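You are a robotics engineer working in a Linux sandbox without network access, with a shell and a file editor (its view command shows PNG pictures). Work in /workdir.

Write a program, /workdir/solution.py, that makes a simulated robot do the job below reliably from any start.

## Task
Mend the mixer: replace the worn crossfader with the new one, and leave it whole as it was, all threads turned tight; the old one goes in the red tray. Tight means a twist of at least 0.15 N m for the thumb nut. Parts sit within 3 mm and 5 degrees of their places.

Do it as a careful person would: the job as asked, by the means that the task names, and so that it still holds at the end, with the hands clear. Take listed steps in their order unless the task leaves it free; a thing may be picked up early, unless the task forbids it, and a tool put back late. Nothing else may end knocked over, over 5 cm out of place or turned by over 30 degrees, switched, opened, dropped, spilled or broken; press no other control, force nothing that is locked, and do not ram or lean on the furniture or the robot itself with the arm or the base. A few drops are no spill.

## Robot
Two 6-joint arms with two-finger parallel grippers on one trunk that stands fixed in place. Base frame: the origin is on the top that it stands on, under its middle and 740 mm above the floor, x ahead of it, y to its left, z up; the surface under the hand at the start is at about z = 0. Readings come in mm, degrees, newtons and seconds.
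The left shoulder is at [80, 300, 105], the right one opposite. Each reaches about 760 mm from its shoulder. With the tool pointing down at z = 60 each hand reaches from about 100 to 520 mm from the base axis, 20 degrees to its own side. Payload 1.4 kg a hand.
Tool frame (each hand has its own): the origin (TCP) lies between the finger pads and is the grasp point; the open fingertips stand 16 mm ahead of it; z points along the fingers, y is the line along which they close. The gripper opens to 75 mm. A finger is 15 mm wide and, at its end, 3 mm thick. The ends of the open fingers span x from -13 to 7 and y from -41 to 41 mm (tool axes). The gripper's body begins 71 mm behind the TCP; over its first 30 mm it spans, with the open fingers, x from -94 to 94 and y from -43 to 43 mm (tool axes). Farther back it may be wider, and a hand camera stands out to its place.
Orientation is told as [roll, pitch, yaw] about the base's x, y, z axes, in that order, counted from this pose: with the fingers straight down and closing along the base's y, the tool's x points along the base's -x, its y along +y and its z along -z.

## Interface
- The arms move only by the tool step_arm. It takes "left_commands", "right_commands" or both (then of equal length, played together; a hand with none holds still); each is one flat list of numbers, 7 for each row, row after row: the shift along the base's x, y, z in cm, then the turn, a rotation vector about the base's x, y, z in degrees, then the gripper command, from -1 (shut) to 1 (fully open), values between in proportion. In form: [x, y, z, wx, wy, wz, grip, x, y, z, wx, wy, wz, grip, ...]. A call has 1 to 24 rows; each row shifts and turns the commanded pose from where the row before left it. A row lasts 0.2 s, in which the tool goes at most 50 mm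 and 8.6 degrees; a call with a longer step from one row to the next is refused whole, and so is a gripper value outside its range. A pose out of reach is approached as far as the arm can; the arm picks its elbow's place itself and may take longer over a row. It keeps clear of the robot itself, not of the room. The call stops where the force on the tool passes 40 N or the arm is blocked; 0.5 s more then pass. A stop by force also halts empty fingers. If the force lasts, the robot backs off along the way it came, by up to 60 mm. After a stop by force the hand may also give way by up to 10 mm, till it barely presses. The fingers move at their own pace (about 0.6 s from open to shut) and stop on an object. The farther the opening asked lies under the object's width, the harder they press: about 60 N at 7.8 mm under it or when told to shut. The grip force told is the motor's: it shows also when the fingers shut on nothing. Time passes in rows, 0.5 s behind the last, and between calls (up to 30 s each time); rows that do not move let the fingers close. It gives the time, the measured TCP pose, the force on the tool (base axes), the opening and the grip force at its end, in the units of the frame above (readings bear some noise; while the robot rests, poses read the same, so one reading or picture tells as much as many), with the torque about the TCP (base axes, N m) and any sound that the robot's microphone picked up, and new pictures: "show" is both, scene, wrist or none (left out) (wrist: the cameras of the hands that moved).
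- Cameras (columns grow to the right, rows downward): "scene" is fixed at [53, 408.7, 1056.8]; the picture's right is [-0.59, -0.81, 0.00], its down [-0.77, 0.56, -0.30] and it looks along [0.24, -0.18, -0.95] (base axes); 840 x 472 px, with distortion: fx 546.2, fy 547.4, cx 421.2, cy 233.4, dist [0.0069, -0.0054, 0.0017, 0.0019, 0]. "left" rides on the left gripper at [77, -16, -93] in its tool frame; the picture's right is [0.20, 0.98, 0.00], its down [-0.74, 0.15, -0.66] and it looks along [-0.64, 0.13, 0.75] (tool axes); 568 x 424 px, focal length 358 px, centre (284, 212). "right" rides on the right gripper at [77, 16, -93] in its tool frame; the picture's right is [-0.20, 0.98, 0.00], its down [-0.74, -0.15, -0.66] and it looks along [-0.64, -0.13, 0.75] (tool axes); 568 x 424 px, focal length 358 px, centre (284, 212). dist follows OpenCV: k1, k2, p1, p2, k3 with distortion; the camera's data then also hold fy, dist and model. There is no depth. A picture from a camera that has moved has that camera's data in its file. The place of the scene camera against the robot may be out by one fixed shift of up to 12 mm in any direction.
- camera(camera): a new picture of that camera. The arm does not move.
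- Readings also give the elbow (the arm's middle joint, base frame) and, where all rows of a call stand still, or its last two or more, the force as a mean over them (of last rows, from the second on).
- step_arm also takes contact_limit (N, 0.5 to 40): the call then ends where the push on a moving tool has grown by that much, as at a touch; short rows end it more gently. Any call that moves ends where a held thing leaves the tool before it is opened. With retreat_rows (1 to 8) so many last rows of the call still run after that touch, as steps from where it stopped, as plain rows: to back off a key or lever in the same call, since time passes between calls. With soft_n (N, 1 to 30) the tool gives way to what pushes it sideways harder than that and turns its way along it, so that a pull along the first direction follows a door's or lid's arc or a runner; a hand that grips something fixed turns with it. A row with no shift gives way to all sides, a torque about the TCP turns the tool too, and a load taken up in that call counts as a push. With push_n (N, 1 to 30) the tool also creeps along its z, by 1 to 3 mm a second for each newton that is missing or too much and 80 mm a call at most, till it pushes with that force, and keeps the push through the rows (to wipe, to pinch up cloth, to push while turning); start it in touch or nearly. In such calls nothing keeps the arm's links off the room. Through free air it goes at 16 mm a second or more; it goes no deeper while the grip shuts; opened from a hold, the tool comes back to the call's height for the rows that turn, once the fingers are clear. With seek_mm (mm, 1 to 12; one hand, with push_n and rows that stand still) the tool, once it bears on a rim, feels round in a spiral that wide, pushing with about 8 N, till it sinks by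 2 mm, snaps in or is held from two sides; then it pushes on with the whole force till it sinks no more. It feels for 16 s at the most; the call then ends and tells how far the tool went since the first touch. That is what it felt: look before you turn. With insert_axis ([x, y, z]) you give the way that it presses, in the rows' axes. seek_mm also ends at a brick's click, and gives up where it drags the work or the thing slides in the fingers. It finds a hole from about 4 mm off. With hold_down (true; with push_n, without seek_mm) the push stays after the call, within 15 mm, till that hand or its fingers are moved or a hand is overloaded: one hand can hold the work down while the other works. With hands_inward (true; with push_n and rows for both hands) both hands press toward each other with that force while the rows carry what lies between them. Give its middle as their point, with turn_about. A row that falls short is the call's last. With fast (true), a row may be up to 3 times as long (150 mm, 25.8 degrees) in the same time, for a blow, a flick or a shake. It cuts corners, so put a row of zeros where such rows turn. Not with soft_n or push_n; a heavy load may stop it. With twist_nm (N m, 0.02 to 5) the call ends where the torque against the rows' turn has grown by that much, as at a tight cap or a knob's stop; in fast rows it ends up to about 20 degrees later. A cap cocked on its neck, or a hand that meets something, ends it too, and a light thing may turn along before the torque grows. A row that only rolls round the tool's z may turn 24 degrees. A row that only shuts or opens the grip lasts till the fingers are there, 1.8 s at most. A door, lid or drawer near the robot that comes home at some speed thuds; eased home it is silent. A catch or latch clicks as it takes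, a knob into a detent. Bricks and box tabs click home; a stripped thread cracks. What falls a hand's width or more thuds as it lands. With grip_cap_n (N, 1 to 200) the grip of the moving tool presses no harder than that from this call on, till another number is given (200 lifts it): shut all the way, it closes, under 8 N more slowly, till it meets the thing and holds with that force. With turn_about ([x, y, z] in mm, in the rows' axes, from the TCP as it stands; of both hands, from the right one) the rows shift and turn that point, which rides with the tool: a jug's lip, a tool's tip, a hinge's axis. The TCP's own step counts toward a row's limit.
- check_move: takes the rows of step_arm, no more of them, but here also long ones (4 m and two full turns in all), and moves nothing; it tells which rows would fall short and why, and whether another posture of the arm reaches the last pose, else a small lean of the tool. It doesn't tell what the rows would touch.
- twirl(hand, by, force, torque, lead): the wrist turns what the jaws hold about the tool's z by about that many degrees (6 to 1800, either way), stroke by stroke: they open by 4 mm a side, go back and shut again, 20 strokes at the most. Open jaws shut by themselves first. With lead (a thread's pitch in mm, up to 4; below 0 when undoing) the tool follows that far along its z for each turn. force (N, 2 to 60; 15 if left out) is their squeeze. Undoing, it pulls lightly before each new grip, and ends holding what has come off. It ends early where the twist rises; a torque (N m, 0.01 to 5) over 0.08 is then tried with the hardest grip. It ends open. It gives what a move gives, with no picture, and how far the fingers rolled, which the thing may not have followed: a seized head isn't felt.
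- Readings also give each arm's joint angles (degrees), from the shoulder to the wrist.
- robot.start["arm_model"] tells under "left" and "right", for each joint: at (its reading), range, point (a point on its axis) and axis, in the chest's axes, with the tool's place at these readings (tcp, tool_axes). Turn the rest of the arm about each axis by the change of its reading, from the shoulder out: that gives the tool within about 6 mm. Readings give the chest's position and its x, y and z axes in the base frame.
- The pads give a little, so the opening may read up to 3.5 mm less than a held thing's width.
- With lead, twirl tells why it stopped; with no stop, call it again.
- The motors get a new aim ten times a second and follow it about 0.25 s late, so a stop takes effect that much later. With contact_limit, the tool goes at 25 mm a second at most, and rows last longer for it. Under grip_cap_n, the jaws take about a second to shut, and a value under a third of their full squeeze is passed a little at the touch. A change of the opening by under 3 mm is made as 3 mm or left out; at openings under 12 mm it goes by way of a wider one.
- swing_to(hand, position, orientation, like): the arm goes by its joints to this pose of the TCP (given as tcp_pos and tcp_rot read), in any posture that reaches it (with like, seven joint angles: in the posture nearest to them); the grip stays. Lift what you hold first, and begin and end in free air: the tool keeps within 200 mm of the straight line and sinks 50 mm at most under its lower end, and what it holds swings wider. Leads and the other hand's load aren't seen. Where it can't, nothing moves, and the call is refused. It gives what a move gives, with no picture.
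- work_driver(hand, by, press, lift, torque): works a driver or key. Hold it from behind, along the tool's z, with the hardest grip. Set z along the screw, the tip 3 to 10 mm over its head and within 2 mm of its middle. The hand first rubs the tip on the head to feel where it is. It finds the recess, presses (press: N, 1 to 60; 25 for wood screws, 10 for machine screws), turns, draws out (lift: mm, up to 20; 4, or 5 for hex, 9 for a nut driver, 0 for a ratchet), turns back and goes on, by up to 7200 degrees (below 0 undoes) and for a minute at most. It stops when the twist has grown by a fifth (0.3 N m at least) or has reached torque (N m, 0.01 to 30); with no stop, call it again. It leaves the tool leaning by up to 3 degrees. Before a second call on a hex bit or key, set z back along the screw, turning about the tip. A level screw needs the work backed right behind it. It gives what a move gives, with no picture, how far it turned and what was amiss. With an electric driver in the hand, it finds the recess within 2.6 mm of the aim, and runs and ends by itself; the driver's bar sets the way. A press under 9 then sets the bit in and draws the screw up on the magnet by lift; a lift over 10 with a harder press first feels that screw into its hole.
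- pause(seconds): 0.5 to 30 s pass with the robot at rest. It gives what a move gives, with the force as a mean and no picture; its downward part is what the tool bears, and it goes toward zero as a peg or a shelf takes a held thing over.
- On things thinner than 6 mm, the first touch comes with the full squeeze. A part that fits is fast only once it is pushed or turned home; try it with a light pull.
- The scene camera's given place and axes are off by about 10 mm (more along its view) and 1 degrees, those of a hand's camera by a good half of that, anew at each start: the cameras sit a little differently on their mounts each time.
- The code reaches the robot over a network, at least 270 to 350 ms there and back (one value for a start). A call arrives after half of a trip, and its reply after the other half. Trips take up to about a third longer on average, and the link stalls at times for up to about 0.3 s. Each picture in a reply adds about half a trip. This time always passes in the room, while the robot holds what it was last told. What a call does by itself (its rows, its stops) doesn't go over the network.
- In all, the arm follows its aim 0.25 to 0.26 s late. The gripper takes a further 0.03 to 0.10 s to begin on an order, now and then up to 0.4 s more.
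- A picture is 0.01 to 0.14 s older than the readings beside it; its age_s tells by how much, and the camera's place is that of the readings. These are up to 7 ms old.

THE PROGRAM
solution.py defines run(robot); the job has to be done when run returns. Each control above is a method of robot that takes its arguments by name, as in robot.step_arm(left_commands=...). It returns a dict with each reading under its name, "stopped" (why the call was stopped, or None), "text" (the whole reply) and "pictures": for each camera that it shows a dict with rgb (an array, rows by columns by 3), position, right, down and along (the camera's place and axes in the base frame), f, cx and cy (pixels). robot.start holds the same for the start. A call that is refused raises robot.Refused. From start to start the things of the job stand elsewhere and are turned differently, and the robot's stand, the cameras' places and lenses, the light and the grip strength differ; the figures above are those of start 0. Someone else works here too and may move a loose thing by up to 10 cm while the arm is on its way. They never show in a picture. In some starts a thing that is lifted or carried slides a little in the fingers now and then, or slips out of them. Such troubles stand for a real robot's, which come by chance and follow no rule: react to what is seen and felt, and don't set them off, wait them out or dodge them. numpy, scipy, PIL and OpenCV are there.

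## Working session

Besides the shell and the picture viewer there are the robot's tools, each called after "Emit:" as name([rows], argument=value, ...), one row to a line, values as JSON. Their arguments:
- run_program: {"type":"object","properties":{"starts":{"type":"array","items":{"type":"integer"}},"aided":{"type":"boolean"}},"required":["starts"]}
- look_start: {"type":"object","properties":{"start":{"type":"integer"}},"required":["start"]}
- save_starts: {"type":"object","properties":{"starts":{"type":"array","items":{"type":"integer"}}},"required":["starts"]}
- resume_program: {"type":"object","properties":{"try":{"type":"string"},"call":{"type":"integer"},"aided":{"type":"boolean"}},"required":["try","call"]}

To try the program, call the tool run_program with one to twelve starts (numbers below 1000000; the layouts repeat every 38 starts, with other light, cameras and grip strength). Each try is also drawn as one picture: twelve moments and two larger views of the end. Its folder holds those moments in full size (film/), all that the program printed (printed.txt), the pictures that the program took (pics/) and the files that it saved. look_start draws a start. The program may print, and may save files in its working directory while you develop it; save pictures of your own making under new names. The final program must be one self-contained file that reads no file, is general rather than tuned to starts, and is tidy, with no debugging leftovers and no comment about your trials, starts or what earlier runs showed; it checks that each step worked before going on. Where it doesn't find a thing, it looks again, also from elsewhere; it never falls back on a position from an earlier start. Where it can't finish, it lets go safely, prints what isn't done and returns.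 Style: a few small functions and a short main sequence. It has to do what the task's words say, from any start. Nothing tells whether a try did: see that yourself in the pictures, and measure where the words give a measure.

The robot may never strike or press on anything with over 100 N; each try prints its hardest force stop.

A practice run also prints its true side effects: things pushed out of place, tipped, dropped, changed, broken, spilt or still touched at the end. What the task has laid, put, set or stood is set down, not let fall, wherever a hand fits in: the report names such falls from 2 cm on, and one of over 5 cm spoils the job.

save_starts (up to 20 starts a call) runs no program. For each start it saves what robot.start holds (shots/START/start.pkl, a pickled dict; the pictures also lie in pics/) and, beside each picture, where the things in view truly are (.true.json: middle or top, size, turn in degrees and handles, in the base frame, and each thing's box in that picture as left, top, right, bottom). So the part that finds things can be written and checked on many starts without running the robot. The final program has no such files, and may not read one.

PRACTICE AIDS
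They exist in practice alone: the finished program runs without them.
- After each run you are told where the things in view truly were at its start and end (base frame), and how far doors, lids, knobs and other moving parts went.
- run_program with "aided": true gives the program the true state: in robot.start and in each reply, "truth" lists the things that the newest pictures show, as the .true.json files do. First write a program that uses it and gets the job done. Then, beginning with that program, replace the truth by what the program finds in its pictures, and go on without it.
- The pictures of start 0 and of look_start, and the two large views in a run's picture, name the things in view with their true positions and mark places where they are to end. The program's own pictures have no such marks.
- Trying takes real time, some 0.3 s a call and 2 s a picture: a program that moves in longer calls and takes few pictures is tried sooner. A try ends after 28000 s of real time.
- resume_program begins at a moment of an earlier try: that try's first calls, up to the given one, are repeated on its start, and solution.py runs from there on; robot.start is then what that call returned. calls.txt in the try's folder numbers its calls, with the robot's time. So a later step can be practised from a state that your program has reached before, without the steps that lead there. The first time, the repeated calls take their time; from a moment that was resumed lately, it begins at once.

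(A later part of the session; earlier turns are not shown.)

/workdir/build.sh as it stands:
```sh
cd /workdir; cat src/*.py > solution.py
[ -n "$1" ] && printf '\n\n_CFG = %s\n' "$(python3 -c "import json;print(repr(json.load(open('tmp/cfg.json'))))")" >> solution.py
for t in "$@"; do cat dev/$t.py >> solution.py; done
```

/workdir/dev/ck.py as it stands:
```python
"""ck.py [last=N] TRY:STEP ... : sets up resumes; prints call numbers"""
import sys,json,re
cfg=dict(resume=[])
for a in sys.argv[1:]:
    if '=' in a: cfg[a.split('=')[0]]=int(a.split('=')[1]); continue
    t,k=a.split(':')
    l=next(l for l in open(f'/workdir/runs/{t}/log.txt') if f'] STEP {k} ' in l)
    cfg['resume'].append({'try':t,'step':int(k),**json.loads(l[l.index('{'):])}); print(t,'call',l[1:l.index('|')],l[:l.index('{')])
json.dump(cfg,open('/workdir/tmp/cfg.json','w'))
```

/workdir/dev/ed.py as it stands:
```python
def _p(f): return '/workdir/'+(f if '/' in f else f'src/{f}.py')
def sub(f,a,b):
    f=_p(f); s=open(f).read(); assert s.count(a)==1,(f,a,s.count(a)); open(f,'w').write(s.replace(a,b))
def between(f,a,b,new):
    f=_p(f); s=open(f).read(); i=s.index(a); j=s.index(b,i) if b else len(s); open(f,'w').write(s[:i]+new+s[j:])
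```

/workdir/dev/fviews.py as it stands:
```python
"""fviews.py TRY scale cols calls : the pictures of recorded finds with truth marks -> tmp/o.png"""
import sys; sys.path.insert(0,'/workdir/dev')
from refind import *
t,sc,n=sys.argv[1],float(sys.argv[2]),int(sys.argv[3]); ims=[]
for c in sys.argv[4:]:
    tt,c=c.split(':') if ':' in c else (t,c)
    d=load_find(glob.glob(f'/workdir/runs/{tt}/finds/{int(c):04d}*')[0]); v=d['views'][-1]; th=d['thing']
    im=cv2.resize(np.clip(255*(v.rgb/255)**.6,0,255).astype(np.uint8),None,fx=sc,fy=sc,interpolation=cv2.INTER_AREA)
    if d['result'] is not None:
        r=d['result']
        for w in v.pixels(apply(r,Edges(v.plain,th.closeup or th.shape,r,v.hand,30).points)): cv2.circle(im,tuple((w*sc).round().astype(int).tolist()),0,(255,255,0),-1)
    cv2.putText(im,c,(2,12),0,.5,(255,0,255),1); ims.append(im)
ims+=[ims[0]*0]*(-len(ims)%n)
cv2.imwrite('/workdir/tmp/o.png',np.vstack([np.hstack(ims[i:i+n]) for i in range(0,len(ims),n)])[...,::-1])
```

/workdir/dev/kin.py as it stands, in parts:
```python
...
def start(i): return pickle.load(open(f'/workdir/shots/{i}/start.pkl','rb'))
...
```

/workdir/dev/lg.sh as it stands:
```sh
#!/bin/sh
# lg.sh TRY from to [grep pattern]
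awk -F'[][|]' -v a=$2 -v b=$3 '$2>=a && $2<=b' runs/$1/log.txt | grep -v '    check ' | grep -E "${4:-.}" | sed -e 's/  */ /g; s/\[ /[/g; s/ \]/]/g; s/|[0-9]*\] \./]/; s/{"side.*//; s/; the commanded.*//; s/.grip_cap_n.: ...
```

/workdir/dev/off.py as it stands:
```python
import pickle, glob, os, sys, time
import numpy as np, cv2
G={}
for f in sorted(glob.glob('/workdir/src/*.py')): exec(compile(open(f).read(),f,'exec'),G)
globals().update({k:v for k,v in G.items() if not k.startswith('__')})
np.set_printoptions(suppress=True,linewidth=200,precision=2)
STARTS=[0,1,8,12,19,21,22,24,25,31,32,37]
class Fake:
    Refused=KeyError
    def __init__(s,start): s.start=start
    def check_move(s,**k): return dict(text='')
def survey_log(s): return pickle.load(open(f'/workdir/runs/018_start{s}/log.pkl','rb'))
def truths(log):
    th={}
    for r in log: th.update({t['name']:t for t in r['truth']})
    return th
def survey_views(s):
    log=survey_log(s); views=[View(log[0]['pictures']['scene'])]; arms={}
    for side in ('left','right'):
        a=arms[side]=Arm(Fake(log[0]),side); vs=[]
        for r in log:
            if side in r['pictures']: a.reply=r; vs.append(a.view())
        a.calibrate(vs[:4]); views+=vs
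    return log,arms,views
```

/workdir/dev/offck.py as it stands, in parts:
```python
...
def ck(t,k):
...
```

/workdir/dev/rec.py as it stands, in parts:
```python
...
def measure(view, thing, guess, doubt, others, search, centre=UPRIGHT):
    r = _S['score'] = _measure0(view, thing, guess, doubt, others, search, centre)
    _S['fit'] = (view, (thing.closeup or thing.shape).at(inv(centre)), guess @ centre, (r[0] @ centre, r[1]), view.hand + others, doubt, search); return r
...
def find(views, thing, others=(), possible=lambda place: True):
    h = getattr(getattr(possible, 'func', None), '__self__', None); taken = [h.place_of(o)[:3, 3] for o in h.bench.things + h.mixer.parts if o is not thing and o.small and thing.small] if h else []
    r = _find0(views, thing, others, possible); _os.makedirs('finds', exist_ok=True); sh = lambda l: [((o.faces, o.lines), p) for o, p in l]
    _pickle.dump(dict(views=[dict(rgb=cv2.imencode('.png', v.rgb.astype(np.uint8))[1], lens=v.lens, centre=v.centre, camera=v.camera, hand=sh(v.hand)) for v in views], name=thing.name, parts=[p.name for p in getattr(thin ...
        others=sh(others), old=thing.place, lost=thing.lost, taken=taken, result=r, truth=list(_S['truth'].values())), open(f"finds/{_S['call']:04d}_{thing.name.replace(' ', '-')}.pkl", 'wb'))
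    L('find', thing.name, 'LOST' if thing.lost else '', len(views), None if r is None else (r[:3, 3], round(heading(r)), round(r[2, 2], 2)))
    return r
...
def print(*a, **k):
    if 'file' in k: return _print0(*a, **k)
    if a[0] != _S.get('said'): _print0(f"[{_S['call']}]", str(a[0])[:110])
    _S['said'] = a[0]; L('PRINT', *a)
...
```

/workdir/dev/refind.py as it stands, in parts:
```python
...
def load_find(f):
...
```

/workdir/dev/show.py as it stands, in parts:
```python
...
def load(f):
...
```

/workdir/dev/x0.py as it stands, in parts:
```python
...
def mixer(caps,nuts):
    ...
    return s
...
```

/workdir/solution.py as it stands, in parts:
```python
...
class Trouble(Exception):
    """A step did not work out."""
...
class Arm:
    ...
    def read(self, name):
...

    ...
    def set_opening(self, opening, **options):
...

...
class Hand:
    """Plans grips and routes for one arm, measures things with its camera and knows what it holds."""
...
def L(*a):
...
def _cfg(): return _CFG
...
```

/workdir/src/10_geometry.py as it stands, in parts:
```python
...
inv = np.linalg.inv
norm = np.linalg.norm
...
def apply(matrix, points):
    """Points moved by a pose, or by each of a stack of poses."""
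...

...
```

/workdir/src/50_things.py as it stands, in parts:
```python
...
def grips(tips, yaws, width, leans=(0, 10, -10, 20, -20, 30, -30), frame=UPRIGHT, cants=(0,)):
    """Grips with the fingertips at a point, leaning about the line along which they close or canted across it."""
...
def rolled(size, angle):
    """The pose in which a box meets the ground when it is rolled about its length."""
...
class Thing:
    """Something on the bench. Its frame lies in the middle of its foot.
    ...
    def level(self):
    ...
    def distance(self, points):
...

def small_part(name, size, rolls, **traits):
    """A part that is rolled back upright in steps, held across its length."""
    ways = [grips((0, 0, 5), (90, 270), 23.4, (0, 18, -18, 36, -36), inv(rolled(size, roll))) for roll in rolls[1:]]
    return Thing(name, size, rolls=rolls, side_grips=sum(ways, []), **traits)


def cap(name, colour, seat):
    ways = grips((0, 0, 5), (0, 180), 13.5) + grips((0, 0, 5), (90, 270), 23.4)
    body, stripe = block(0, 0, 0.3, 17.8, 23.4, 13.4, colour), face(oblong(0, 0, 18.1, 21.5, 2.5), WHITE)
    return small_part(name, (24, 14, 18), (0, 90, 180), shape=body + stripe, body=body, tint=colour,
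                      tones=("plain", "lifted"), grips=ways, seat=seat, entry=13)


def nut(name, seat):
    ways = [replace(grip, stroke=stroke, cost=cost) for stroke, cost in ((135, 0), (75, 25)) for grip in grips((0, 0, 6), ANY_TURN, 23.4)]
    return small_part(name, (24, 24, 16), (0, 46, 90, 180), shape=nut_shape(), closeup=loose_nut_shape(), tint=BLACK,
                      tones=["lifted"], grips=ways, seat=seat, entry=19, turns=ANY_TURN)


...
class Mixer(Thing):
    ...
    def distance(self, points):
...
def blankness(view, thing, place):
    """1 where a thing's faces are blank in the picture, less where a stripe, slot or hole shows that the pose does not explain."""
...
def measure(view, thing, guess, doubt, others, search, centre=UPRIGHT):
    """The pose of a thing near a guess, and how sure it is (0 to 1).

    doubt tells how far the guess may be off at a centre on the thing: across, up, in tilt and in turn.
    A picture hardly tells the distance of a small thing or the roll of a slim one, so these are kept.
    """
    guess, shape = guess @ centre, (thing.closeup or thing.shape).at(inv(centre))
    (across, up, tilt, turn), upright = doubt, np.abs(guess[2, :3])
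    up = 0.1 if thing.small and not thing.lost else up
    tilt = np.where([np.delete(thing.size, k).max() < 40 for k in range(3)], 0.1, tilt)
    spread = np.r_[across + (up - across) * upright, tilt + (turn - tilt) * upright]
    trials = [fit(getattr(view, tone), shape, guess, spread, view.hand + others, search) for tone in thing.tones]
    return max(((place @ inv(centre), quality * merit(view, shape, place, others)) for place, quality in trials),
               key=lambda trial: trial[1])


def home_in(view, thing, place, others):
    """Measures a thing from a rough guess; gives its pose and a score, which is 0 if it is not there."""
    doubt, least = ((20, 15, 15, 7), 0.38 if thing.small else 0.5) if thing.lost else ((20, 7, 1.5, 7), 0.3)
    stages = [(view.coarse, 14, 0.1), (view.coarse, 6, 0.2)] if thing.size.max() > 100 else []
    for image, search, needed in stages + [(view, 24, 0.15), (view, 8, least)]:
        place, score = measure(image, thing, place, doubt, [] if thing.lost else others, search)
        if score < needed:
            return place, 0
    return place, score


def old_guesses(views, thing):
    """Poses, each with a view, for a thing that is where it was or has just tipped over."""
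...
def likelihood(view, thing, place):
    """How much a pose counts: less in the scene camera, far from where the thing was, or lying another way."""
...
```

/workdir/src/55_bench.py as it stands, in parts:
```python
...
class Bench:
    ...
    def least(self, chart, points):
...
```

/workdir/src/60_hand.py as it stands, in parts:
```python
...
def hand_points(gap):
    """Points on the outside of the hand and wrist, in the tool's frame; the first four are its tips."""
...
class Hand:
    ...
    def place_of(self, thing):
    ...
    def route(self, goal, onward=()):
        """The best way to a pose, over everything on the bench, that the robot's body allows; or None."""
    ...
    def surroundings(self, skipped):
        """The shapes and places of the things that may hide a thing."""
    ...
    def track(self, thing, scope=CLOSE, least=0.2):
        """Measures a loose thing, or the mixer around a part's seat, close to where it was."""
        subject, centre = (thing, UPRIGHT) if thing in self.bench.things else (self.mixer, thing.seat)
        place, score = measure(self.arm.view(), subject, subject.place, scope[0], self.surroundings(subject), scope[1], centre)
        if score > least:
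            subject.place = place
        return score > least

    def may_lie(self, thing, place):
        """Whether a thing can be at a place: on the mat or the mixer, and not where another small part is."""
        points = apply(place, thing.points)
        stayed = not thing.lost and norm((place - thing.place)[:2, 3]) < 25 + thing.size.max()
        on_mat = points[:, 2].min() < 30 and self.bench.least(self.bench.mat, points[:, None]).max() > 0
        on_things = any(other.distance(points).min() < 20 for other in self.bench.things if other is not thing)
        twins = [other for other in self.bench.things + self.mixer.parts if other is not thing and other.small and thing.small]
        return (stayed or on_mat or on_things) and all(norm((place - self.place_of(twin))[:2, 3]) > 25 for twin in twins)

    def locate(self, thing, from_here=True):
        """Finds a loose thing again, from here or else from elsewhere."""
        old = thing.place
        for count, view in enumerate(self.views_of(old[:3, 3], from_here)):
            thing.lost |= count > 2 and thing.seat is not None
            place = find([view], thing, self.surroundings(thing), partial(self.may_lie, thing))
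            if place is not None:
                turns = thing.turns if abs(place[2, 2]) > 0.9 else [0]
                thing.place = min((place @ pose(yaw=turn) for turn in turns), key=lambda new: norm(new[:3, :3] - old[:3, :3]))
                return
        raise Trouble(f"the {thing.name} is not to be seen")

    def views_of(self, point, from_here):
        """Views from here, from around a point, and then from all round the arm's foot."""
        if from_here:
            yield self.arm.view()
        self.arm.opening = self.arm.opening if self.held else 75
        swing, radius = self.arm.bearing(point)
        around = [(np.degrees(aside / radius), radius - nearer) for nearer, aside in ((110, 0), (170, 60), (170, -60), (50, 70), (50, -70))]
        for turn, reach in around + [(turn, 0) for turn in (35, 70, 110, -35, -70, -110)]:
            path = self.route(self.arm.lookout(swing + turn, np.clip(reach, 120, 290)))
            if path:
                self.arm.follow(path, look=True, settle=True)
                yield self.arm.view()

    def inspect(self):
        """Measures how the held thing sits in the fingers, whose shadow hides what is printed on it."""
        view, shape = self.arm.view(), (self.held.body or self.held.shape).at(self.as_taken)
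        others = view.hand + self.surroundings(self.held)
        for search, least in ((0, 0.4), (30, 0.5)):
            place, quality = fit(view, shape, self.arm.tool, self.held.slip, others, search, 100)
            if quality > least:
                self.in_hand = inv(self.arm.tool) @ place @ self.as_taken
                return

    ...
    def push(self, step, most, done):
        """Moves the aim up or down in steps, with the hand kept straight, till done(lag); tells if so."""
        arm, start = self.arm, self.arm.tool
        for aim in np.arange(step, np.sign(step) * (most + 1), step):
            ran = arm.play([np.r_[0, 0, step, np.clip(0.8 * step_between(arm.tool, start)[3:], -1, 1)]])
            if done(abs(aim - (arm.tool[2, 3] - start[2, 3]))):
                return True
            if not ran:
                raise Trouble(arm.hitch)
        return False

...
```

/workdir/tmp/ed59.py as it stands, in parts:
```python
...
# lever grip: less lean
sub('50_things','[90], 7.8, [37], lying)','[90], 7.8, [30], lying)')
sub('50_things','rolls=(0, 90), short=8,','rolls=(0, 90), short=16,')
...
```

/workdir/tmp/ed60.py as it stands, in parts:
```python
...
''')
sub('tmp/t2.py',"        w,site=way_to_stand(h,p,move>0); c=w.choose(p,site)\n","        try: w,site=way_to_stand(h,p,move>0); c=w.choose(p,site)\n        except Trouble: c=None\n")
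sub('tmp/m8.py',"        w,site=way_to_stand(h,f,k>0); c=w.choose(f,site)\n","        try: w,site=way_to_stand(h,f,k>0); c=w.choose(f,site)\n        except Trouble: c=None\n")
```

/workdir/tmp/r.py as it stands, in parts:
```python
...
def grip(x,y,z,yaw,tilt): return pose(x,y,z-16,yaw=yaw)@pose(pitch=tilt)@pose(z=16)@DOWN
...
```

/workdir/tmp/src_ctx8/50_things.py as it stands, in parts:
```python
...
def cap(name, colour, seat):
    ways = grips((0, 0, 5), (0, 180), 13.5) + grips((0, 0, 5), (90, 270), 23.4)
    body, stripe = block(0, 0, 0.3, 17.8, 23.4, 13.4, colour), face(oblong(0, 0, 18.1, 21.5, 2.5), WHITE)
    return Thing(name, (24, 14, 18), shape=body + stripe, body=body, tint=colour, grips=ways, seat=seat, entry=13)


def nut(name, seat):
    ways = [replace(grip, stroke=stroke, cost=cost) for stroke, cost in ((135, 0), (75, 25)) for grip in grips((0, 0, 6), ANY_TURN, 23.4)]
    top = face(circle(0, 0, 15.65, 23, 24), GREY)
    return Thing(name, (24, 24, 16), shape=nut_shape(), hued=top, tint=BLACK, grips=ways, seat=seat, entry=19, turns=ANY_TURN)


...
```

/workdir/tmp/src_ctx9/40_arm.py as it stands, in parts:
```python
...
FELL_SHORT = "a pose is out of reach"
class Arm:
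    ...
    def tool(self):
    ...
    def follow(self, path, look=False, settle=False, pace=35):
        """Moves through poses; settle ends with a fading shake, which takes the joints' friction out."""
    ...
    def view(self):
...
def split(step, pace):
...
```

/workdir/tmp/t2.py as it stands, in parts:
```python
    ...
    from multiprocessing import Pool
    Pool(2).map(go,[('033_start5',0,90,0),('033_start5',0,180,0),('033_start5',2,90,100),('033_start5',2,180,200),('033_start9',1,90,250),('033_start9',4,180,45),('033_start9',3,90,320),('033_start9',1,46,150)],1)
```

View /workdir/tmp/o.png

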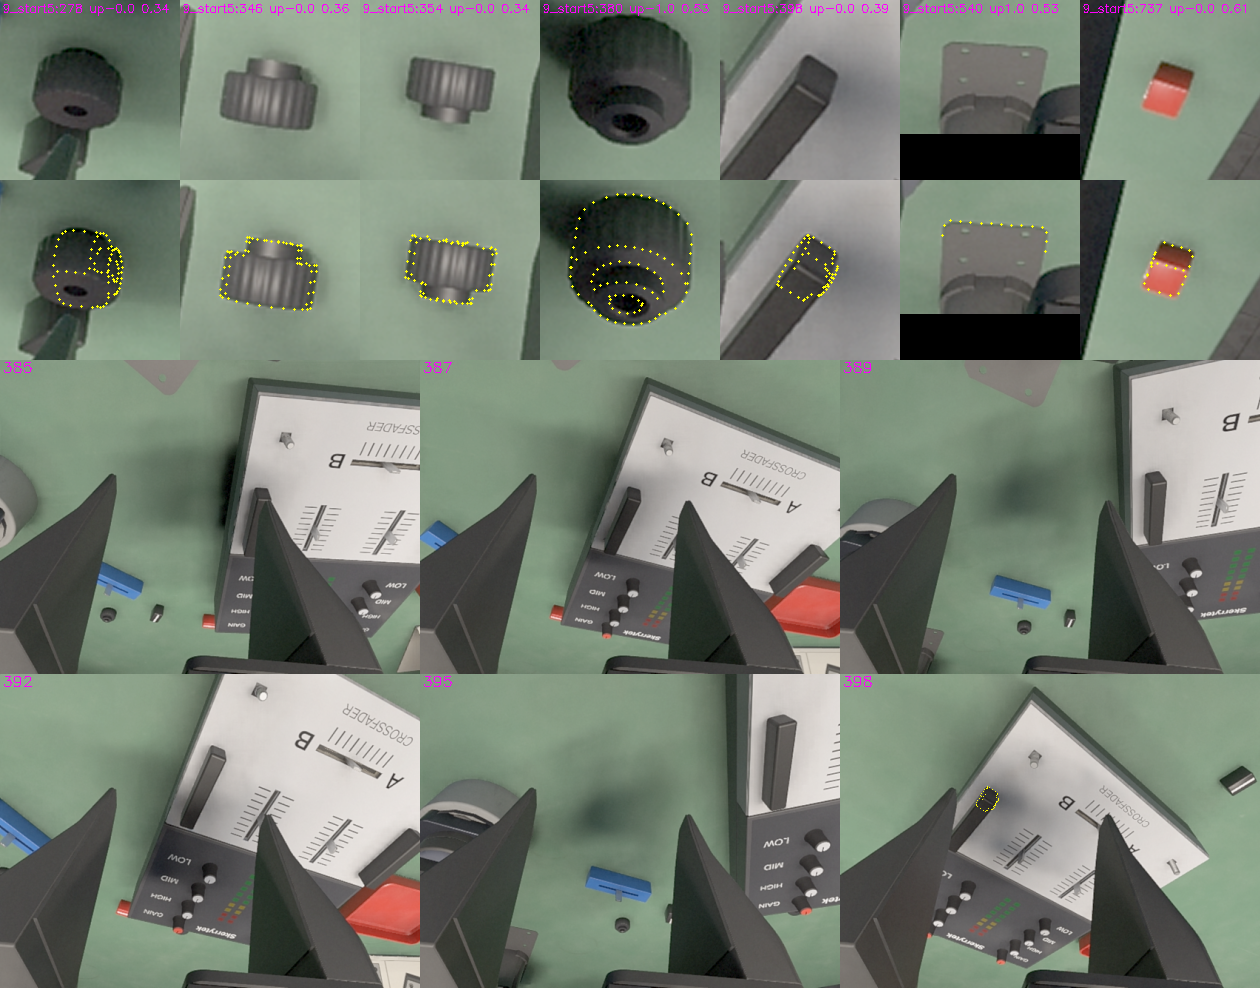

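```bash
cd /workdir && cat dev/refind.py && cat > tmp/q2.py <<'EOF'
import sys; sys.path.insert(0,'/workdir/dev')
from refind import *
def go(a):
    c,lost=a; d=load_find(glob.glob(f'/workdir/runs/039_start5/finds/{c:04d}*')[0]); th=d['thing']; th.lost=lost; v=d['views'][-1]; out=[]
    for g,_ in old_guesses([v],th):
        p,s=home_in(v,th,g,d['others'])
        if s: out.append(f"[{np.degrees(np.arccos(g[2,2])):.0f}>{np.degrees(np.arccos(p[2,2])):.0f} {s:.2f} b{blankness(v,th,p):.2f} z{apply(p,th.points)[:,2].min():.0f}]")
    print(c,lost,f"lv{th.level:.0f}",' '.join(out),flush=True)
from multiprocessing import Pool
Pool(2).map(go,[(c,l) for c in (278,283,292,321,346,354,380) for l in (False,True)],1)
EOF
python3 tmp/q2.py | sort
```

```text
import sys; sys.path.insert(0,'/workdir/dev')
from off import *
def load_find(f):
    d=pickle.load(open(f,'rb')); sh=lambda l:[(Shape(*o),p) for o,p in l]
    d['views']=[View(dict(rgb=cv2.imdecode(v['rgb'],1),f=v['lens'][0],fy=v['lens'][1],cx=v['centre'][0]+.5,cy=v['centre'][1]+.5),v['camera'],sh(v['hand'])) for v in d['views']]
    m=Mixer(); al={t.name:t for t in [m,red_tray(),crossfader('new crossfader',BLUE,BLUE),*m.parts]}
    if d['name']=='mixer': m.parts=[al[n] for n in d['parts']]
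    d['thing']=al[d['name']]; d['thing'].place=d['old']; d['thing'].lost=d.get('lost',False); d['others']=sh(d['others']); return d
_h0=G['home_in']
def explain(d,top=5):
    out=[]
    def m(view,thing,guess,others):
        p,s=_h0(view,thing,guess,others)
        out.append((s,f"  v{d['views'].index(view)} {guess[:3,3].round()} {heading(guess):.0f} -> {p[:3,3].round()} {heading(p):.0f} up{p[2,2]:.2f} s{s:.2f}")); return p,s
    G['home_in']=m; r=find(d['views'],d['thing'],d['others'],lambda p: all(norm((p[:3,3]-q)[:2])>25 for q in d.get('taken',()))); G['home_in']=_h0
    d['trials']=out
    if top: print(len(out),'trials\n'+'\n'.join(o[1] for o in sorted(out,key=lambda o:-o[0])[:top]))
    return r
if __name__=='__main__':
    ims=[]
    for a in sys.argv[1:]:
        t,c=a.split(':')
        for f in glob.glob(f'/workdir/runs/{t}/finds/{int(c):04d}*'):
            d=load_find(f); print(f,'old',None if d['old'] is None else (d['old'][:3,3],round(heading(d['old'])))); r=explain(d)
            v=d['views'][-1]; im=np.clip(255*(v.rgb/255)**.7,0,255).astype(np.uint8)
            if r is not None:
                for u in v.pixels(apply(r,Edges(v,d['thing'].closeup or d['thing'].shape,r,v.hand,30).points)): cv2.circle(im,tuple(u.round().astype(int).tolist()),1,(255,255,0),-1)
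            ims.append(cv2.resize(np.hstack([im,np.array(TINTS)[v.tints.argmax(0)].astype(np.uint8)]),(852,318),interpolation=cv2.INTER_AREA))
    cv2.imwrite('/workdir/tmp/o.png',np.vstack(ims)[...,::-1])
278 False lv3 
278 True lv3 
283 False lv3 
283 True lv3 
292 False lv3 [0>0 0.54 b1.00 z3]
292 True lv3 [0>0 0.54 b1.00 z6]
321 False lv8 [0>0 0.37 b0.97 z8] [46>46 0.42 b0.86 z8] [90>90 0.33 b0.86 z8] [90>90 0.33 b0.86 z8]
321 True lv8 [0>0 0.56 b0.99 z15] [46>46 0.41 b0.86 z9]
346 False lv7 [90>90 0.36 b0.50 z7]
346 True lv7 
354 False lv7 [90>90 0.34 b0.50 z7]
354 True lv7 
380 False lv11 [180>180 0.53 b0.93 z11] [0>0 0.40 b0.50 z11] [46>46 0.43 b0.50 z3] [46>46 0.34 b0.50 z4]
380 True lv11 [180>180 0.53 b0.92 z11] [0>0 0.45 b0.52 z8] [46>46 0.38 b0.50 z3] [90>90 0.38 b0.50 z3]
```

```bash
cd /workdir && python3 - <<'EOF'
import pickle,glob
for c in (316,346,354,380,385,389,535,540,610,642,732,737,770):
    d=pickle.load(open(glob.glob(f'runs/039_start5/finds/{c:04d}*')[0],'rb'))
    print(c,d['name'],None if d['result'] is None else d['result'][:3,3].round(),[{k:v for k,v in t.items() if k in('centre','size','yaw','tilt','tipped')} for t in d['truth'] if d['name'].split()[-1] in t['name'] and ('red' in t['name'])==('red' in d['name'])])
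print(d['truth'][0].keys())
EOF
grep -a -h "locate .*\(nut\|cap\)" runs/038_*/log.txt | awk '{print}' | grep -v "1\.\]" | cut -c1-120 | head
```

```text
316 left nut [ 202. -121.    8.] [{'centre': [425.0, 11.0, 8.0], 'size': [24.0, 24.0, 16.0], 'yaw': 162.0, 'tilt': 0}]
346 left nut [ 63. 102.  19.] [{'centre': [425.0, 11.0, 8.0], 'size': [24.0, 24.0, 16.0], 'yaw': 162.0, 'tilt': 0}]
354 left nut [ 73. 107.  19.] [{'centre': [425.0, 11.0, 8.0], 'size': [24.0, 24.0, 16.0], 'yaw': 162.0, 'tilt': 0}]
380 left nut [ 202. -143.   27.] [{'centre': [425.0, 11.0, 8.0], 'size': [24.0, 24.0, 16.0], 'yaw': 162.0, 'tilt': 0}]
385 left nut None [{'centre': [425.0, 11.0, 8.0], 'size': [24.0, 24.0, 16.0], 'yaw': 162.0, 'tilt': 0}]
389 left nut None [{'centre': [425.0, 11.0, 8.0], 'size': [24.0, 24.0, 16.0], 'yaw': 162.0, 'tilt': 0}]
535 left cap [-14.  23.  32.] [{'centre': [265.0, -68.0, 9.0], 'size': [24.0, 14.0, 18.0], 'yaw': -77.0, 'tilt': 0}]
540 left cap [106.   2.  23.] [{'centre': [265.0, -68.0, 9.0], 'size': [24.0, 14.0, 18.0], 'yaw': -77.0, 'tilt': 0}]
[667|1845] locate right cap at [ 77.2 219.8   7.5] up [ 0. -1.  0.] hd -178 truth []Traceback (most recent call last):
  File "<stdin>", line 3, in <module>
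IndexError: list index out of range
```

```bash
cd /workdir && cat > tmp/ed61.py <<'EOF'
import sys; sys.path.insert(0,'/workdir/dev')
from ed import *
sub('50_things','''def small_part(name, size, rolls, **traits):
    """A part that is rolled back upright in steps, held across its length."""
    ways = [grips((0, 0, 5), (90, 270), 23.4, (0, 18, -18, 36, -36), inv(rolled(size, roll))) for roll in rolls[1:]]
    return Thing(name, size, rolls=rolls, side_grips=sum(ways, []), **traits)
''','''def small_part(name, size, **traits):
    """A part that is rolled back upright in steps, held across its length."""
    ways = [grips((0, 0, 5), (90, 270), 23.4, (0, 18, -18, 36, -36), inv(rolled(size, roll))) for roll in (90, 180)]
    return Thing(name, size, rolls=(0, 90, 180), side_grips=sum(ways, []), **traits)
''')
sub('50_things','(24, 14, 18), (0, 90, 180), shape','(24, 14, 18), shape')
sub('50_things','(24, 24, 16), (0, 46, 90, 180), shape','(24, 24, 16), shape')
sub('50_things','''    A picture hardly tells the distance of a small thing or the roll of a slim one, so these are kept.
''','''    A picture hardly tells the roll of a slim thing, so that is kept.
''')
sub('50_things','''    up = 0.1 if thing.small and not thing.lost else up
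''','')
sub('50_things','''    doubt, least = ((20, 15, 15, 7), 0.38 if thing.small else 0.5) if thing.lost else ((20, 7, 1.5, 7), 0.3)
''','''    doubt, least = (20, 15, 15, 7) if thing.lost else (20, 7, 1.5, 7), 0.5 if thing.lost and not thing.small else 0.3
''')
sub('60_hand','''        place, score = measure(self.arm.view(), subject, subject.place, scope[0], self.surroundings(subject), scope[1], centre)
''','''        doubt = np.multiply(scope[0], (1, 0.03 if subject.small else 1, 1, 1))
        place, score = measure(self.arm.view(), subject, subject.place, doubt, self.surroundings(subject), scope[1], centre)
''')
sub('60_hand','''"""Measures a loose thing, or the mixer around a part's seat, close to where it was."""''','''"""Measures a loose thing, or the mixer around a part's seat, close to where it was; a small thing keeps its level."""''')
between('60_hand','    def may_lie(self, thing, place):','    def locate(','''    def may_lie(self, thing, place):
        """Whether a thing can be at a place. A small part is not mistaken for another one, or for a rib or a knob."""
        points, others = apply(place, thing.points), [other for other in self.bench.things if other is not thing]
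        if thing.small:
            x, y, z = apply(inv(self.mixer.place), points.mean(0))
            twins = [other for other in others + self.mixer.parts if other.small]
            if any(norm((place - self.place_of(twin))[:2, 3]) < 25 for twin in twins):
                return False
            if abs(x) < 110 and abs(y) < 150:
                return abs(x) < 72 and y < 0 and 35 < z < 90
        stayed = not thing.lost and norm((place - thing.place)[:2, 3]) < 25 + thing.size.max()
        on_mat = points[:, 2].min() < 30 and self.bench.least(self.bench.mat, points[:, None]).max() > 0
        return stayed or on_mat or any(other.distance(points).min() < 10 for other in others)

''')
between('60_hand','        for turn, reach in around +','    def inspect(','''        for turn, reach in around + [(side * turn, reach) for side in (1, -1) for turn in (30, 65, 100) for reach in (120, 270)]:
            lookout = self.arm.lookout(swing + turn, np.clip(reach, 120, 290))
            clear = self.bench.least(self.bench.open, apply(lookout, hand_points(75))) > 0
            path = (clear or reach <= 120 or (turn, reach) in around) and self.route(lookout)
            if path:
                self.arm.follow(path, look=True, settle=True)
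                yield self.arm.view()

''')
EOF
python3 tmp/ed61.py && cat > tmp/q3.py <<'EOF'
import sys; sys.path.insert(0,'/workdir/dev')
from refind import *
from offck import ck
from functools import partial
def go(c):
    h,he,tray,f=ck('033_start5',6)
    d=load_find(glob.glob(f'/workdir/runs/039_start5/finds/{c:04d}*')[0]); th=next(t for t in h.bench.things if t.name==d['name']); th.place,th.lost=d['old'],d['lost']; out=[]
    def m(v,t,g,o):
        p,s=_h(v,t,g,o)
        if s: out.append((round(s*likelihood(v,t,p),2),round(s,2),h.may_lie(t,p),p[:3,3].round().tolist(),round(p[2,2])))
        return p,s
    G['home_in']=m; t0=time.time(); r=find(d['views'],th,d['others'],partial(h.may_lie,th))
    print(c,d['lost'],round(time.time()-t0),None if r is None else (r[:3,3].round(),round(r[2,2])),str(sorted(out)[::-1][:3]).replace('np.float64','').replace('np.',''),flush=True)
_h=G['home_in']
from multiprocessing import Pool
Pool(2).map(go,(278,283,321,346,354,380,385,387,389,392,395,398,402,412,432,540),1)
EOF
python3 tmp/q3.py | sort | cut -c1-230
```

```text
278 False 3 (array([238., -44.,  16.]), 1) [((0.34), (0.56), True_, [238.0, -44.0, 16.0], 1), ((0.33), (0.56), True_, [238.0, -44.0, 16.0], 1), ((0.11), (0.37), True_, [244.0, -57.0, 24.0], 0)]
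283 False 5 (array([239., -43.,   1.]), 1) [((0.4), (0.49), True_, [239.0, -43.0, 1.0], 1), ((0.39), (0.49), True_, [239.0, -42.0, 1.0], 1), ((0.18), (0.45), True_, [314.0, -7.0, 13.0], 0)]
321 False 1 (array([ 202., -120.,   15.]), 1) [((0.56), (0.56), True_, [202.0, -120.0, 15.0], 1), ((0.24), (0.33), True_, [203.0, -114.0, 21.0], 0), ((0.21), (0.31), True_, [201.0, -133.0, 21.0], 0)]
346 False 2 (array([ 63., 102.,  20.]), 0) [((0.18), (0.37), True_, [63.0, 102.0, 20.0], 0)]
354 False 4 (array([ 74., 107.,  17.]), 0) [((0.18), (0.37), True_, [74.0, 107.0, 17.0], 0), ((0.15), (0.3), False, [66.0, 238.0, 21.0], 0)]
380 False 1 (array([ 201., -143.,   27.]), -1) [((0.49), (0.53), True_, [201.0, -143.0, 27.0], -1), ((0.16), (0.38), True_, [215.0, -143.0, 14.0], 0), ((0.15), (0.45), True_, [200.0, -143.0, 8.0], 1)]
385 True 3 None []
387 True 2 None [((0.3), (0.42), False, [695.0, 288.0, 62.0], 1), ((0.3), (0.39), False, [679.0, 277.0, 77.0], 0), ((0.29), (0.43), False, [695.0, 288.0, 62.0], 1)]
389 True 4 None []
392 True 3 None []
395 True 4 (array([ 213., -155.,   27.]), -1) [((0.18), (0.32), True_, [213.0, -155.0, 27.0], -1), ((0.18), (0.31), True_, [213.0, -155.0, 27.0], -1)]
398 True 4 None [((0.18), (0.39), False_, [236.0, 183.0, 9.0], 0), ((0.17), (0.37), False_, [227.0, 169.0, 2.0], 0), ((0.14), (0.31), False_, [186.0, 203.0, 74.0], 0)]
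402 True 6 None [((0.22), (0.39), False_, [241.0, 179.0, 3.0], 0), ((0.22), (0.37), False_, [228.0, 167.0, 2.0], 0), ((0.22), (0.3), False_, [222.0, 185.0, 11.0], 0)]
412 True 4 None [((0.35), (0.35), False_, [291.0, 115.0, 4.0], 0), ((0.26), (0.39), False_, [235.0, 162.0, 65.0], 0), ((0.24), (0.39), False_, [238.0, 181.0, 6.0], 0)]
432 True 4 None [((0.27), (0.36), False_, [239.0, 159.0, 62.0], 0), ((0.26), (0.4), False_, [234.0, 183.0, 16.0], 0), ((0.24), (0.39), False_, [235.0, 183.0, 10.0], 0)]
540 True 7 (array([106.,   2.,  23.]), -1) [((0.52), (0.52), False, [52.0, 87.0, 168.0], 1), ((0.48), (0.53), False, [52.0, 94.0, 175.0], 0), ((0.42), (0.52), False, [52.0, 87.0, 186.0], -1)]
```

```bash
cd /workdir && cat > tmp/ed62.py <<'EOF'
import sys; sys.path.insert(0,'/workdir/dev')
from ed import *
sub('60_hand','''        if thing.small:
            x, y, z =''','''        moved = np.inf if thing.lost else norm((place - thing.place)[:2, 3])
        if thing.small:
            x, y, z =''')
sub('60_hand','[:2, 3]) < 25 for twin in twins)','[:2, 3]) < min(moved, 38) for twin in twins)')
sub('60_hand','''        stayed = not thing.lost and norm((place - thing.place)[:2, 3]) < 25 + thing.size.max()
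''','')
sub('60_hand','return stayed or on_mat or','return moved < 25 + thing.size.max() or on_mat or')
EOF
python3 tmp/ed62.py; W=170 sh dev/lg.sh 039_start5 486 500 | sed 's/np.float64//; s/array//' | tail -16; echo;  W=170 sh dev/lg.sh 039_start5 680 694 | sed 's/np.float64//; s/array//' | tail -16; python3 dev/show.py 039_start5 0.74 3 499 500 692 693 694
```

```text
[490|1659] plan left cap w23.4 lean36 to [97.6 18.6 19.3] roll -78->-81
[492] l 24 d [-10.8 5.1 14.6] [-38.9 -62.3 -3.6] -> [54.5 100.8 84.2] [-1.2 -36.6 -28.3] gap 41.5 F [0.6 -2. 0.8] Tz -0.04 
[493] l 5 d [-0.6 -0.2 -0.8] [0. 0.5 -0.2] -> [53.8 101.5 83.2] [-1. -36. -28.5] gap 41.5 F [1.3 0.9 -0.3] Tz -0.01 PIC 
[493|1676] find left cap 1 (([58.5, 85.8, 8.5]), -113, (0.0))
[493|1676] locate left cap at [58.5 85.8 8.5] up [-0. -1. 0.] hd -113 truth []
[494] l 14 d [4.4 -15.7 -45.8] [0.7 -0.4 5.8] -> [57.5 85.6 37.3] [-0.2 -35.9 -23.4] gap 41.5 F [-1.1 -0.7 -0.7] Tz -0.02 
[495] l 1 d [0. 0. -5.] [0. 0. 0.] -> [57.5 85.4 34.] [-0.4 -35.9 -23.2] gap 41.5 F [-1.6 -0.1 0.3] Tz -0.02 
[496] l 1 d [0. 0. -5.] [0.1 0. -0.1] -> [56.8 86.1 30.3] [-0.1 -35.9 -23.5] gap 41.5 F [-0.4 -1.2 -0.7] Tz 0.04 
[497] l 1 d [0. 0. -5.] [-0.1 0. 0.1] -> [57.3 86.1 30.3] [-0.1 -35.9 -23.4] gap 41.5 F [-0.3 0.7 -0.2] Tz 0.03 [('left hand out of reach, approached as far as the arm ca
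[498] l 2 d [2.4 0. 7.8] [0.1 -0.6 0.7] -> [57.3 86.2 30.2] [-0.1 -35.9 -23.4] gap 41.5 F [0.1 0.3 0.1] Tz 0.0 [('left hand out of reach, approached as far as the arm can
[498|1686] feel_level left cap level 13.3
[499] l 12 d [-17.7 10. 7.5] [0.1 -0.2 0.2] -> [39.9 96.4 37.2] [-0.1 -36. -23.2] gap 41.5 F [0.4 0.1 -0.3] Tz -0.01 PIC 
[499|1690] track left cap True q=0.26 moved [-8.5 4.5 -0. -0. 0. 0.5] miss [-4. 2.3 -16.9]
[500] l 11 d [-4.4 2.5 -5.9] [0. 0. 0.5] -> [35.2 99.8 31.1] [0.1 -36.1 -22.8] gap 41.5 F [0.4 0.4 -0.5] Tz 0.03 PIC 
[500|1693] track left cap False q=0.19 moved [-9.3 0.6 -0. 0. 0. -0.1] miss [0.7 -1.1 -10.8]
[500|1693] PRINT Trouble: the left cap is not where it was.

[685|2203] locate red cap at [180.5 -130.3 8.6] up [-0. 0. 1.] hd -179 truth [([210.0, -126.0, 8.0], 19.0), ([189.0, -106.0, 9.0], 89.0)]
[686] l 13 d [0.3 -7.3 -41.9] [-0. -0.2 0.2] -> [180.9 -120. 45.3] [0.1 -36.2 -89.4] gap 41.1 F [-0.2 2.1 0.3] Tz 0.0 
[687] l 1 d [0. 0. -5.] [0. 0. 0.] -> [180.9 -121. 44.2] [0.2 -36.4 -89.5] gap 41.1 F [1.4 -0.5 0.4] Tz -0.04 
[688] l 1 d [0. 0. -5.] [0.2 0.1 0.1] -> [181.4 -121.6 41.1] [0.1 -36.5 -89.3] gap 41.1 F [0.4 -0.2 1.5] Tz -0.04 
[689] l 1 d [0. 0. -5.] [0.2 0. -0.1] -> [182.2 -123.1 41.] [0.3 -36.9 -89.6] gap 41.1 F [-1.4 0.9 2.5] Tz 0.01 
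[690] l 3 d [1.3 -3.1 16.7] [-1.1 -0.3 -0.1] -> [181.1 -121.9 43.7] [0. -36.3 -89.5] gap 41.1 F [0.4 0.3 -0.3] Tz -0.02 
[690|2213] feel_level red cap level 24.0
[691] l 13 d [-2. 28.1 4.7] [0.3 -0. 0.2] -> [179. -94.9 50.7] [0. -36.4 -89.6] gap 41.1 F [-0.2 -1. -0.4] Tz -0.02 PIC 
[691|2216] track red cap True q=0.25 moved [1.7 8.7 -0. 0. -0. -0.6] miss [1.8 -4.3 -26.7]
[692] l 11 d [1.8 5. -8.8] [0.4 -0. -0.4] -> [181.5 -89.8 42.5] [0.1 -36. -89.9] gap 41.1 F [-0.1 0.5 -0.6] Tz 0.0 PIC 
[692|2220] track red cap True q=0.23 moved [0.9 5.4 -0. -0. -0. -0.1] miss [0.2 -4.1 -18.5]
[693] l 11 d [0.3 5.3 -0.5] [-0. 0.1 -0.1] -> [181.8 -84.6 42.] [0.1 -36. -90.] gap 41.1 F [0.2 0.2 -0.6] Tz 0.01 PIC 
[693|2224] track red cap True q=0.21 moved [0.4 2.6 -0. -0. -0. -0.1] miss [0.3 -6.7 -18.]
[694] l 11 d [0.3 2.8 -0.1] [-0. 0.1 -0.3] -> [181.2 -83.4 41.4] [-0.1 -36.1 -90.3] gap 41.1 F [0. 0.1 0.] Tz -0.05 PIC 
[694|2227] track red cap True q=0.23 moved [0.2 7.3 -0. -0. -0. -0.1] miss [1.1 -0.6 -17.5]
[694|2227] PRINT Trouble: the fingers do not get around the red cap.
```

View /workdir/tmp/o.png

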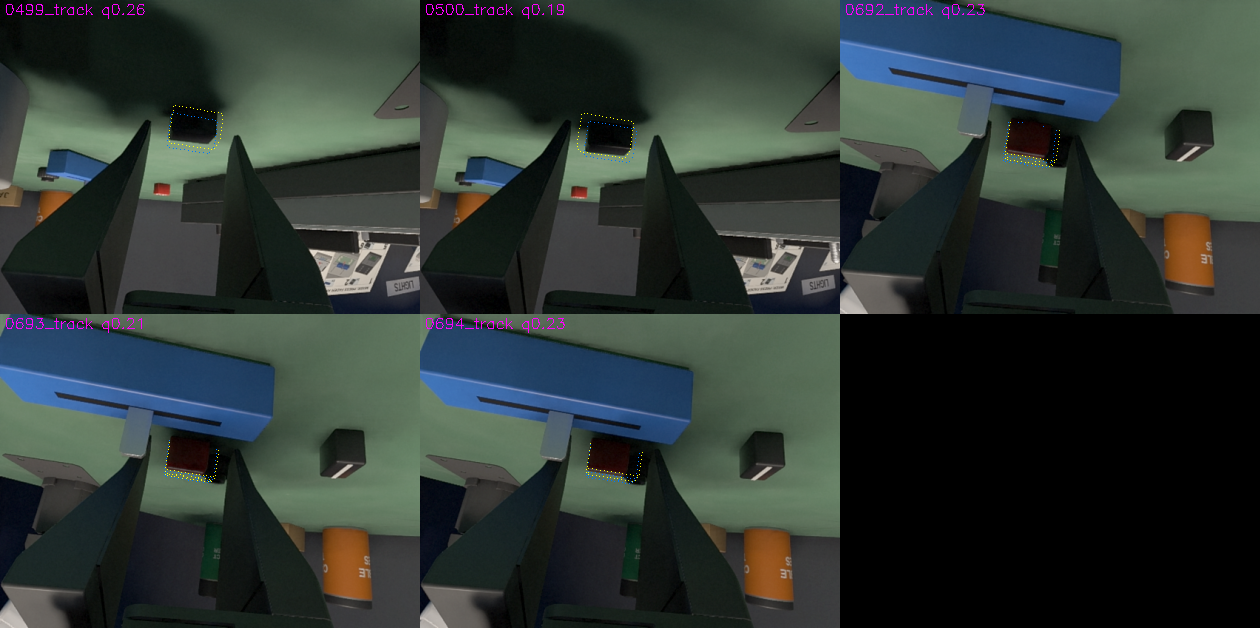

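```bash
cd /workdir && cat > tmp/ed63.py <<'EOF'
import sys; sys.path.insert(0,'/workdir/dev')
from ed import *
sub('50_things','(0, 18, -18, 36, -36)','(0, 18, -18, 36)')
sub('60_hand','''            if done(abs(aim - (arm.tool[2, 3] - start[2, 3]))):''','''            if done(0 if arm.hitch is FELL_SHORT else abs(aim - (arm.tool[2, 3] - start[2, 3]))):''')
sub('tmp/t2.py',"('033_start9',1,46,150)","('033_start16',1,180,150),('033_start16',2,90,10),('033_start16',3,180,100),('033_start15',0,90,200),('033_start15',4,180,0),('030_start22',4,180,0),('030_start22',0,90,0)")
EOF
python3 tmp/ed63.py; timeout 570 python3 tmp/t2.py; cat dev/drop.py
```

```text
033_start5 left nut 90 0 19 l0(36)>90@[424. 393.] l36(37)>18@[ 181. -118.] OK
033_start5 left nut 180 0 19 l36(15)>108@[ 33. 104.] l36(17)>18@[ 181. -118.] OK
033_start5 left cap 90 100 19 l0(43)>90@[424. 392.] l36(37)>18@[282. 558.] OK
033_start5 left cap 180 200 34 l0(14)>180@[240. 420.] l36(12)>108@[376. 487.] l36(36)>18@[ 159. -117.] OK
033_start9 right nut 90 250 20 l18(14)>90@[402. 392.] l36(34)>18@[ 80. -18.] OK
033_start9 right cap 90 320 8 l36(28)>18@[361. 598.] OK
033_start9 red cap 180 45 32 r0(26)>180@[  60. -120.] l36(13)>108@[314. 586.] l36(21)>18@[  62. -138.] OK
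033_start16 right nut 180 150 22 l36(36)>108@[216. 293.] l36(35)>18@[478. 441.] OK
033_start16 left cap 90 10 22 l18(29)>90@[154. 114.] l36(36)>18@[162. 122.] OK
033_start15 left nut 90 200 9 l36(19)>18@[239. 322.] OK
033_start16 right cap 180 100 38 l0(9)>180@[480. 440.] l36(37)>108@[482. 412.] l36(28)>18@[ 237. -120.] OK
033_start15 red cap 180 0 26 r36(35)>180@[ 160. -160.] l36(22)>108@[93. 84.] l36(9)>18@[ 81. -98.] OK
030_start22 red cap 180 0 37 r0(26)>180@[160. 120.] r36(26)>108@[  32. -122.] r36(22)>18@[140.  77.] OK
030_start22 left nut 90 0 22 r0(35)>90@[214.  86.] r36(30)>18@[222.  79.] OK

def attempt(hands, step, *a):
    h = hands[0]; arm = h.arm; m = h.mixer; c = _cfg()
    for part, tilt, (sw, r) in zip(m.nuts + m.caps, c['tilts'], c['spots']):
        if tilt is None: continue
        h.pick_up(part, h.spots(part))
        back = np.degrees(np.arcsin(164 / r)); rw = np.sqrt(r * r - 164 ** 2)
        def at(z, side): 
            p = arm.posture(arm.base @ pose(yaw=sw + side * back) @ pose(rw, 0, z - 164) @ DOWN @ pose(44)); return p
        opts = []
        for side in (1,):
            for sway in (tilt, -tilt):
                for roll in (90, -90):
                    p = at(c.get('z', 90), side); p[4:] = sway, roll; t = arm.tool_at(p)
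                    opts.append((abs(arm.bearing(t[:3, 3])[0] - sw) + 50 * (t[2, 0] < 0), p, side))
        _, p, side = min(opts, key=lambda o: o[0])
        high = at(300, side); high[4:] = p[4:]
        h.travel(arm.lookout(sw + side * back, 220))
        arm.follow(arm.swept(arm.tool, arm.tool_at(high)) + arm.swept(arm.tool_at(high), arm.tool_at(p)))
        part.place = pose(*arm.tool[:2, 3])
        arm.set_opening(60); arm.play([STILL] * 3)
        h.bench.things.append(part); h.held = None; arm.opening = 75
        arm.follow(arm.swept(arm.tool, arm.tool_at(high)) + arm.swept(arm.tool_at(high), arm.lookout(sw, max(r - 110, 120))), look=True, settle=True)
        seen = [t for t in _S['now'] if ('nut' in t['name'] or 'cap' in t['name']) and all(norm(np.array(t['centre'][:2]) - o.place[:2, 3]) > 30 for o in h.bench.things if o is not part)]
        _print0(part.name, tilt, part.place[:2, 3].round(), [(t['name'], t['centre'], t['yaw']) for t in seen])
        find([arm.view()], part, h.surroundings(part))
        if seen:
            part.place = pose(*seen[0]['centre'][:2]); sw, r = arm.bearing(part.place[:3, 3]); arm.opening = 42
            if r < 430:
                arm.follow(arm.swept(arm.tool, arm.base @ pose(yaw=sw) @ pose(r, 0, 82) @ DOWN), look=True, settle=True)
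                find([arm.view()], part, h.surroundings(part))
                arm.follow([h.above(arm.tool, 70)])
    _dump(*_S['state'], 10); L('STEP', 10, 'dropped', '', _json.dumps(dict(side=arm.side, tcp=list(arm.read('tcp_pos')))))
    raise KeyError
```

```bash
cd /workdir && cat > dev/drop.py <<'EOF'

_travel0, _survey1 = Hand.travel, survey
def survey(robot):
    rng = np.random.default_rng(int(robot.start['pictures']['scene']['rgb'].sum()) + _cfg().get('seed', 0))
    _S['drops'] = {int(rng.choice(g)): rng.uniform(0.02, 1) for g in ([6, 9], [7, 8], [1, 2, 3, 4, 5], [10, 11, 12, 13, 14])}
    if 'drops' in _cfg(): _S['drops'] = {int(k): v for k, v in _cfg()['drops'].items()}
    L('DROPS', _S['drops']); return _survey1(robot)
def _travel(self, goal):
    k = _S.get('k', 0) - 1
    if self.held and k in _S['drops']:
        share = _S['drops'].pop(k); path = self.route(goal)
        far = np.cumsum([norm((a - b)[:2, 3]) for a, b in zip([self.arm.tool] + path, path)]); n = min(np.searchsorted(far, share * far[-1]) + 1, len(path) - 1)
        self.arm.follow(path[:n]); self.arm.opening = self.grip.width + 12; self.arm.follow(path[n:n + 2]); self.arm.set_opening(0)
        raise Trouble(f'DROP {self.held.name} {share:.2f}')
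    return _travel0(self, goal)
Hand.travel = _travel
EOF
python3 dev/ck.py cap=4200 && sh build.sh rec drop && python3 -c "import ast;ast.parse(open('solution.py').read())"
```

```text
(no output)
```

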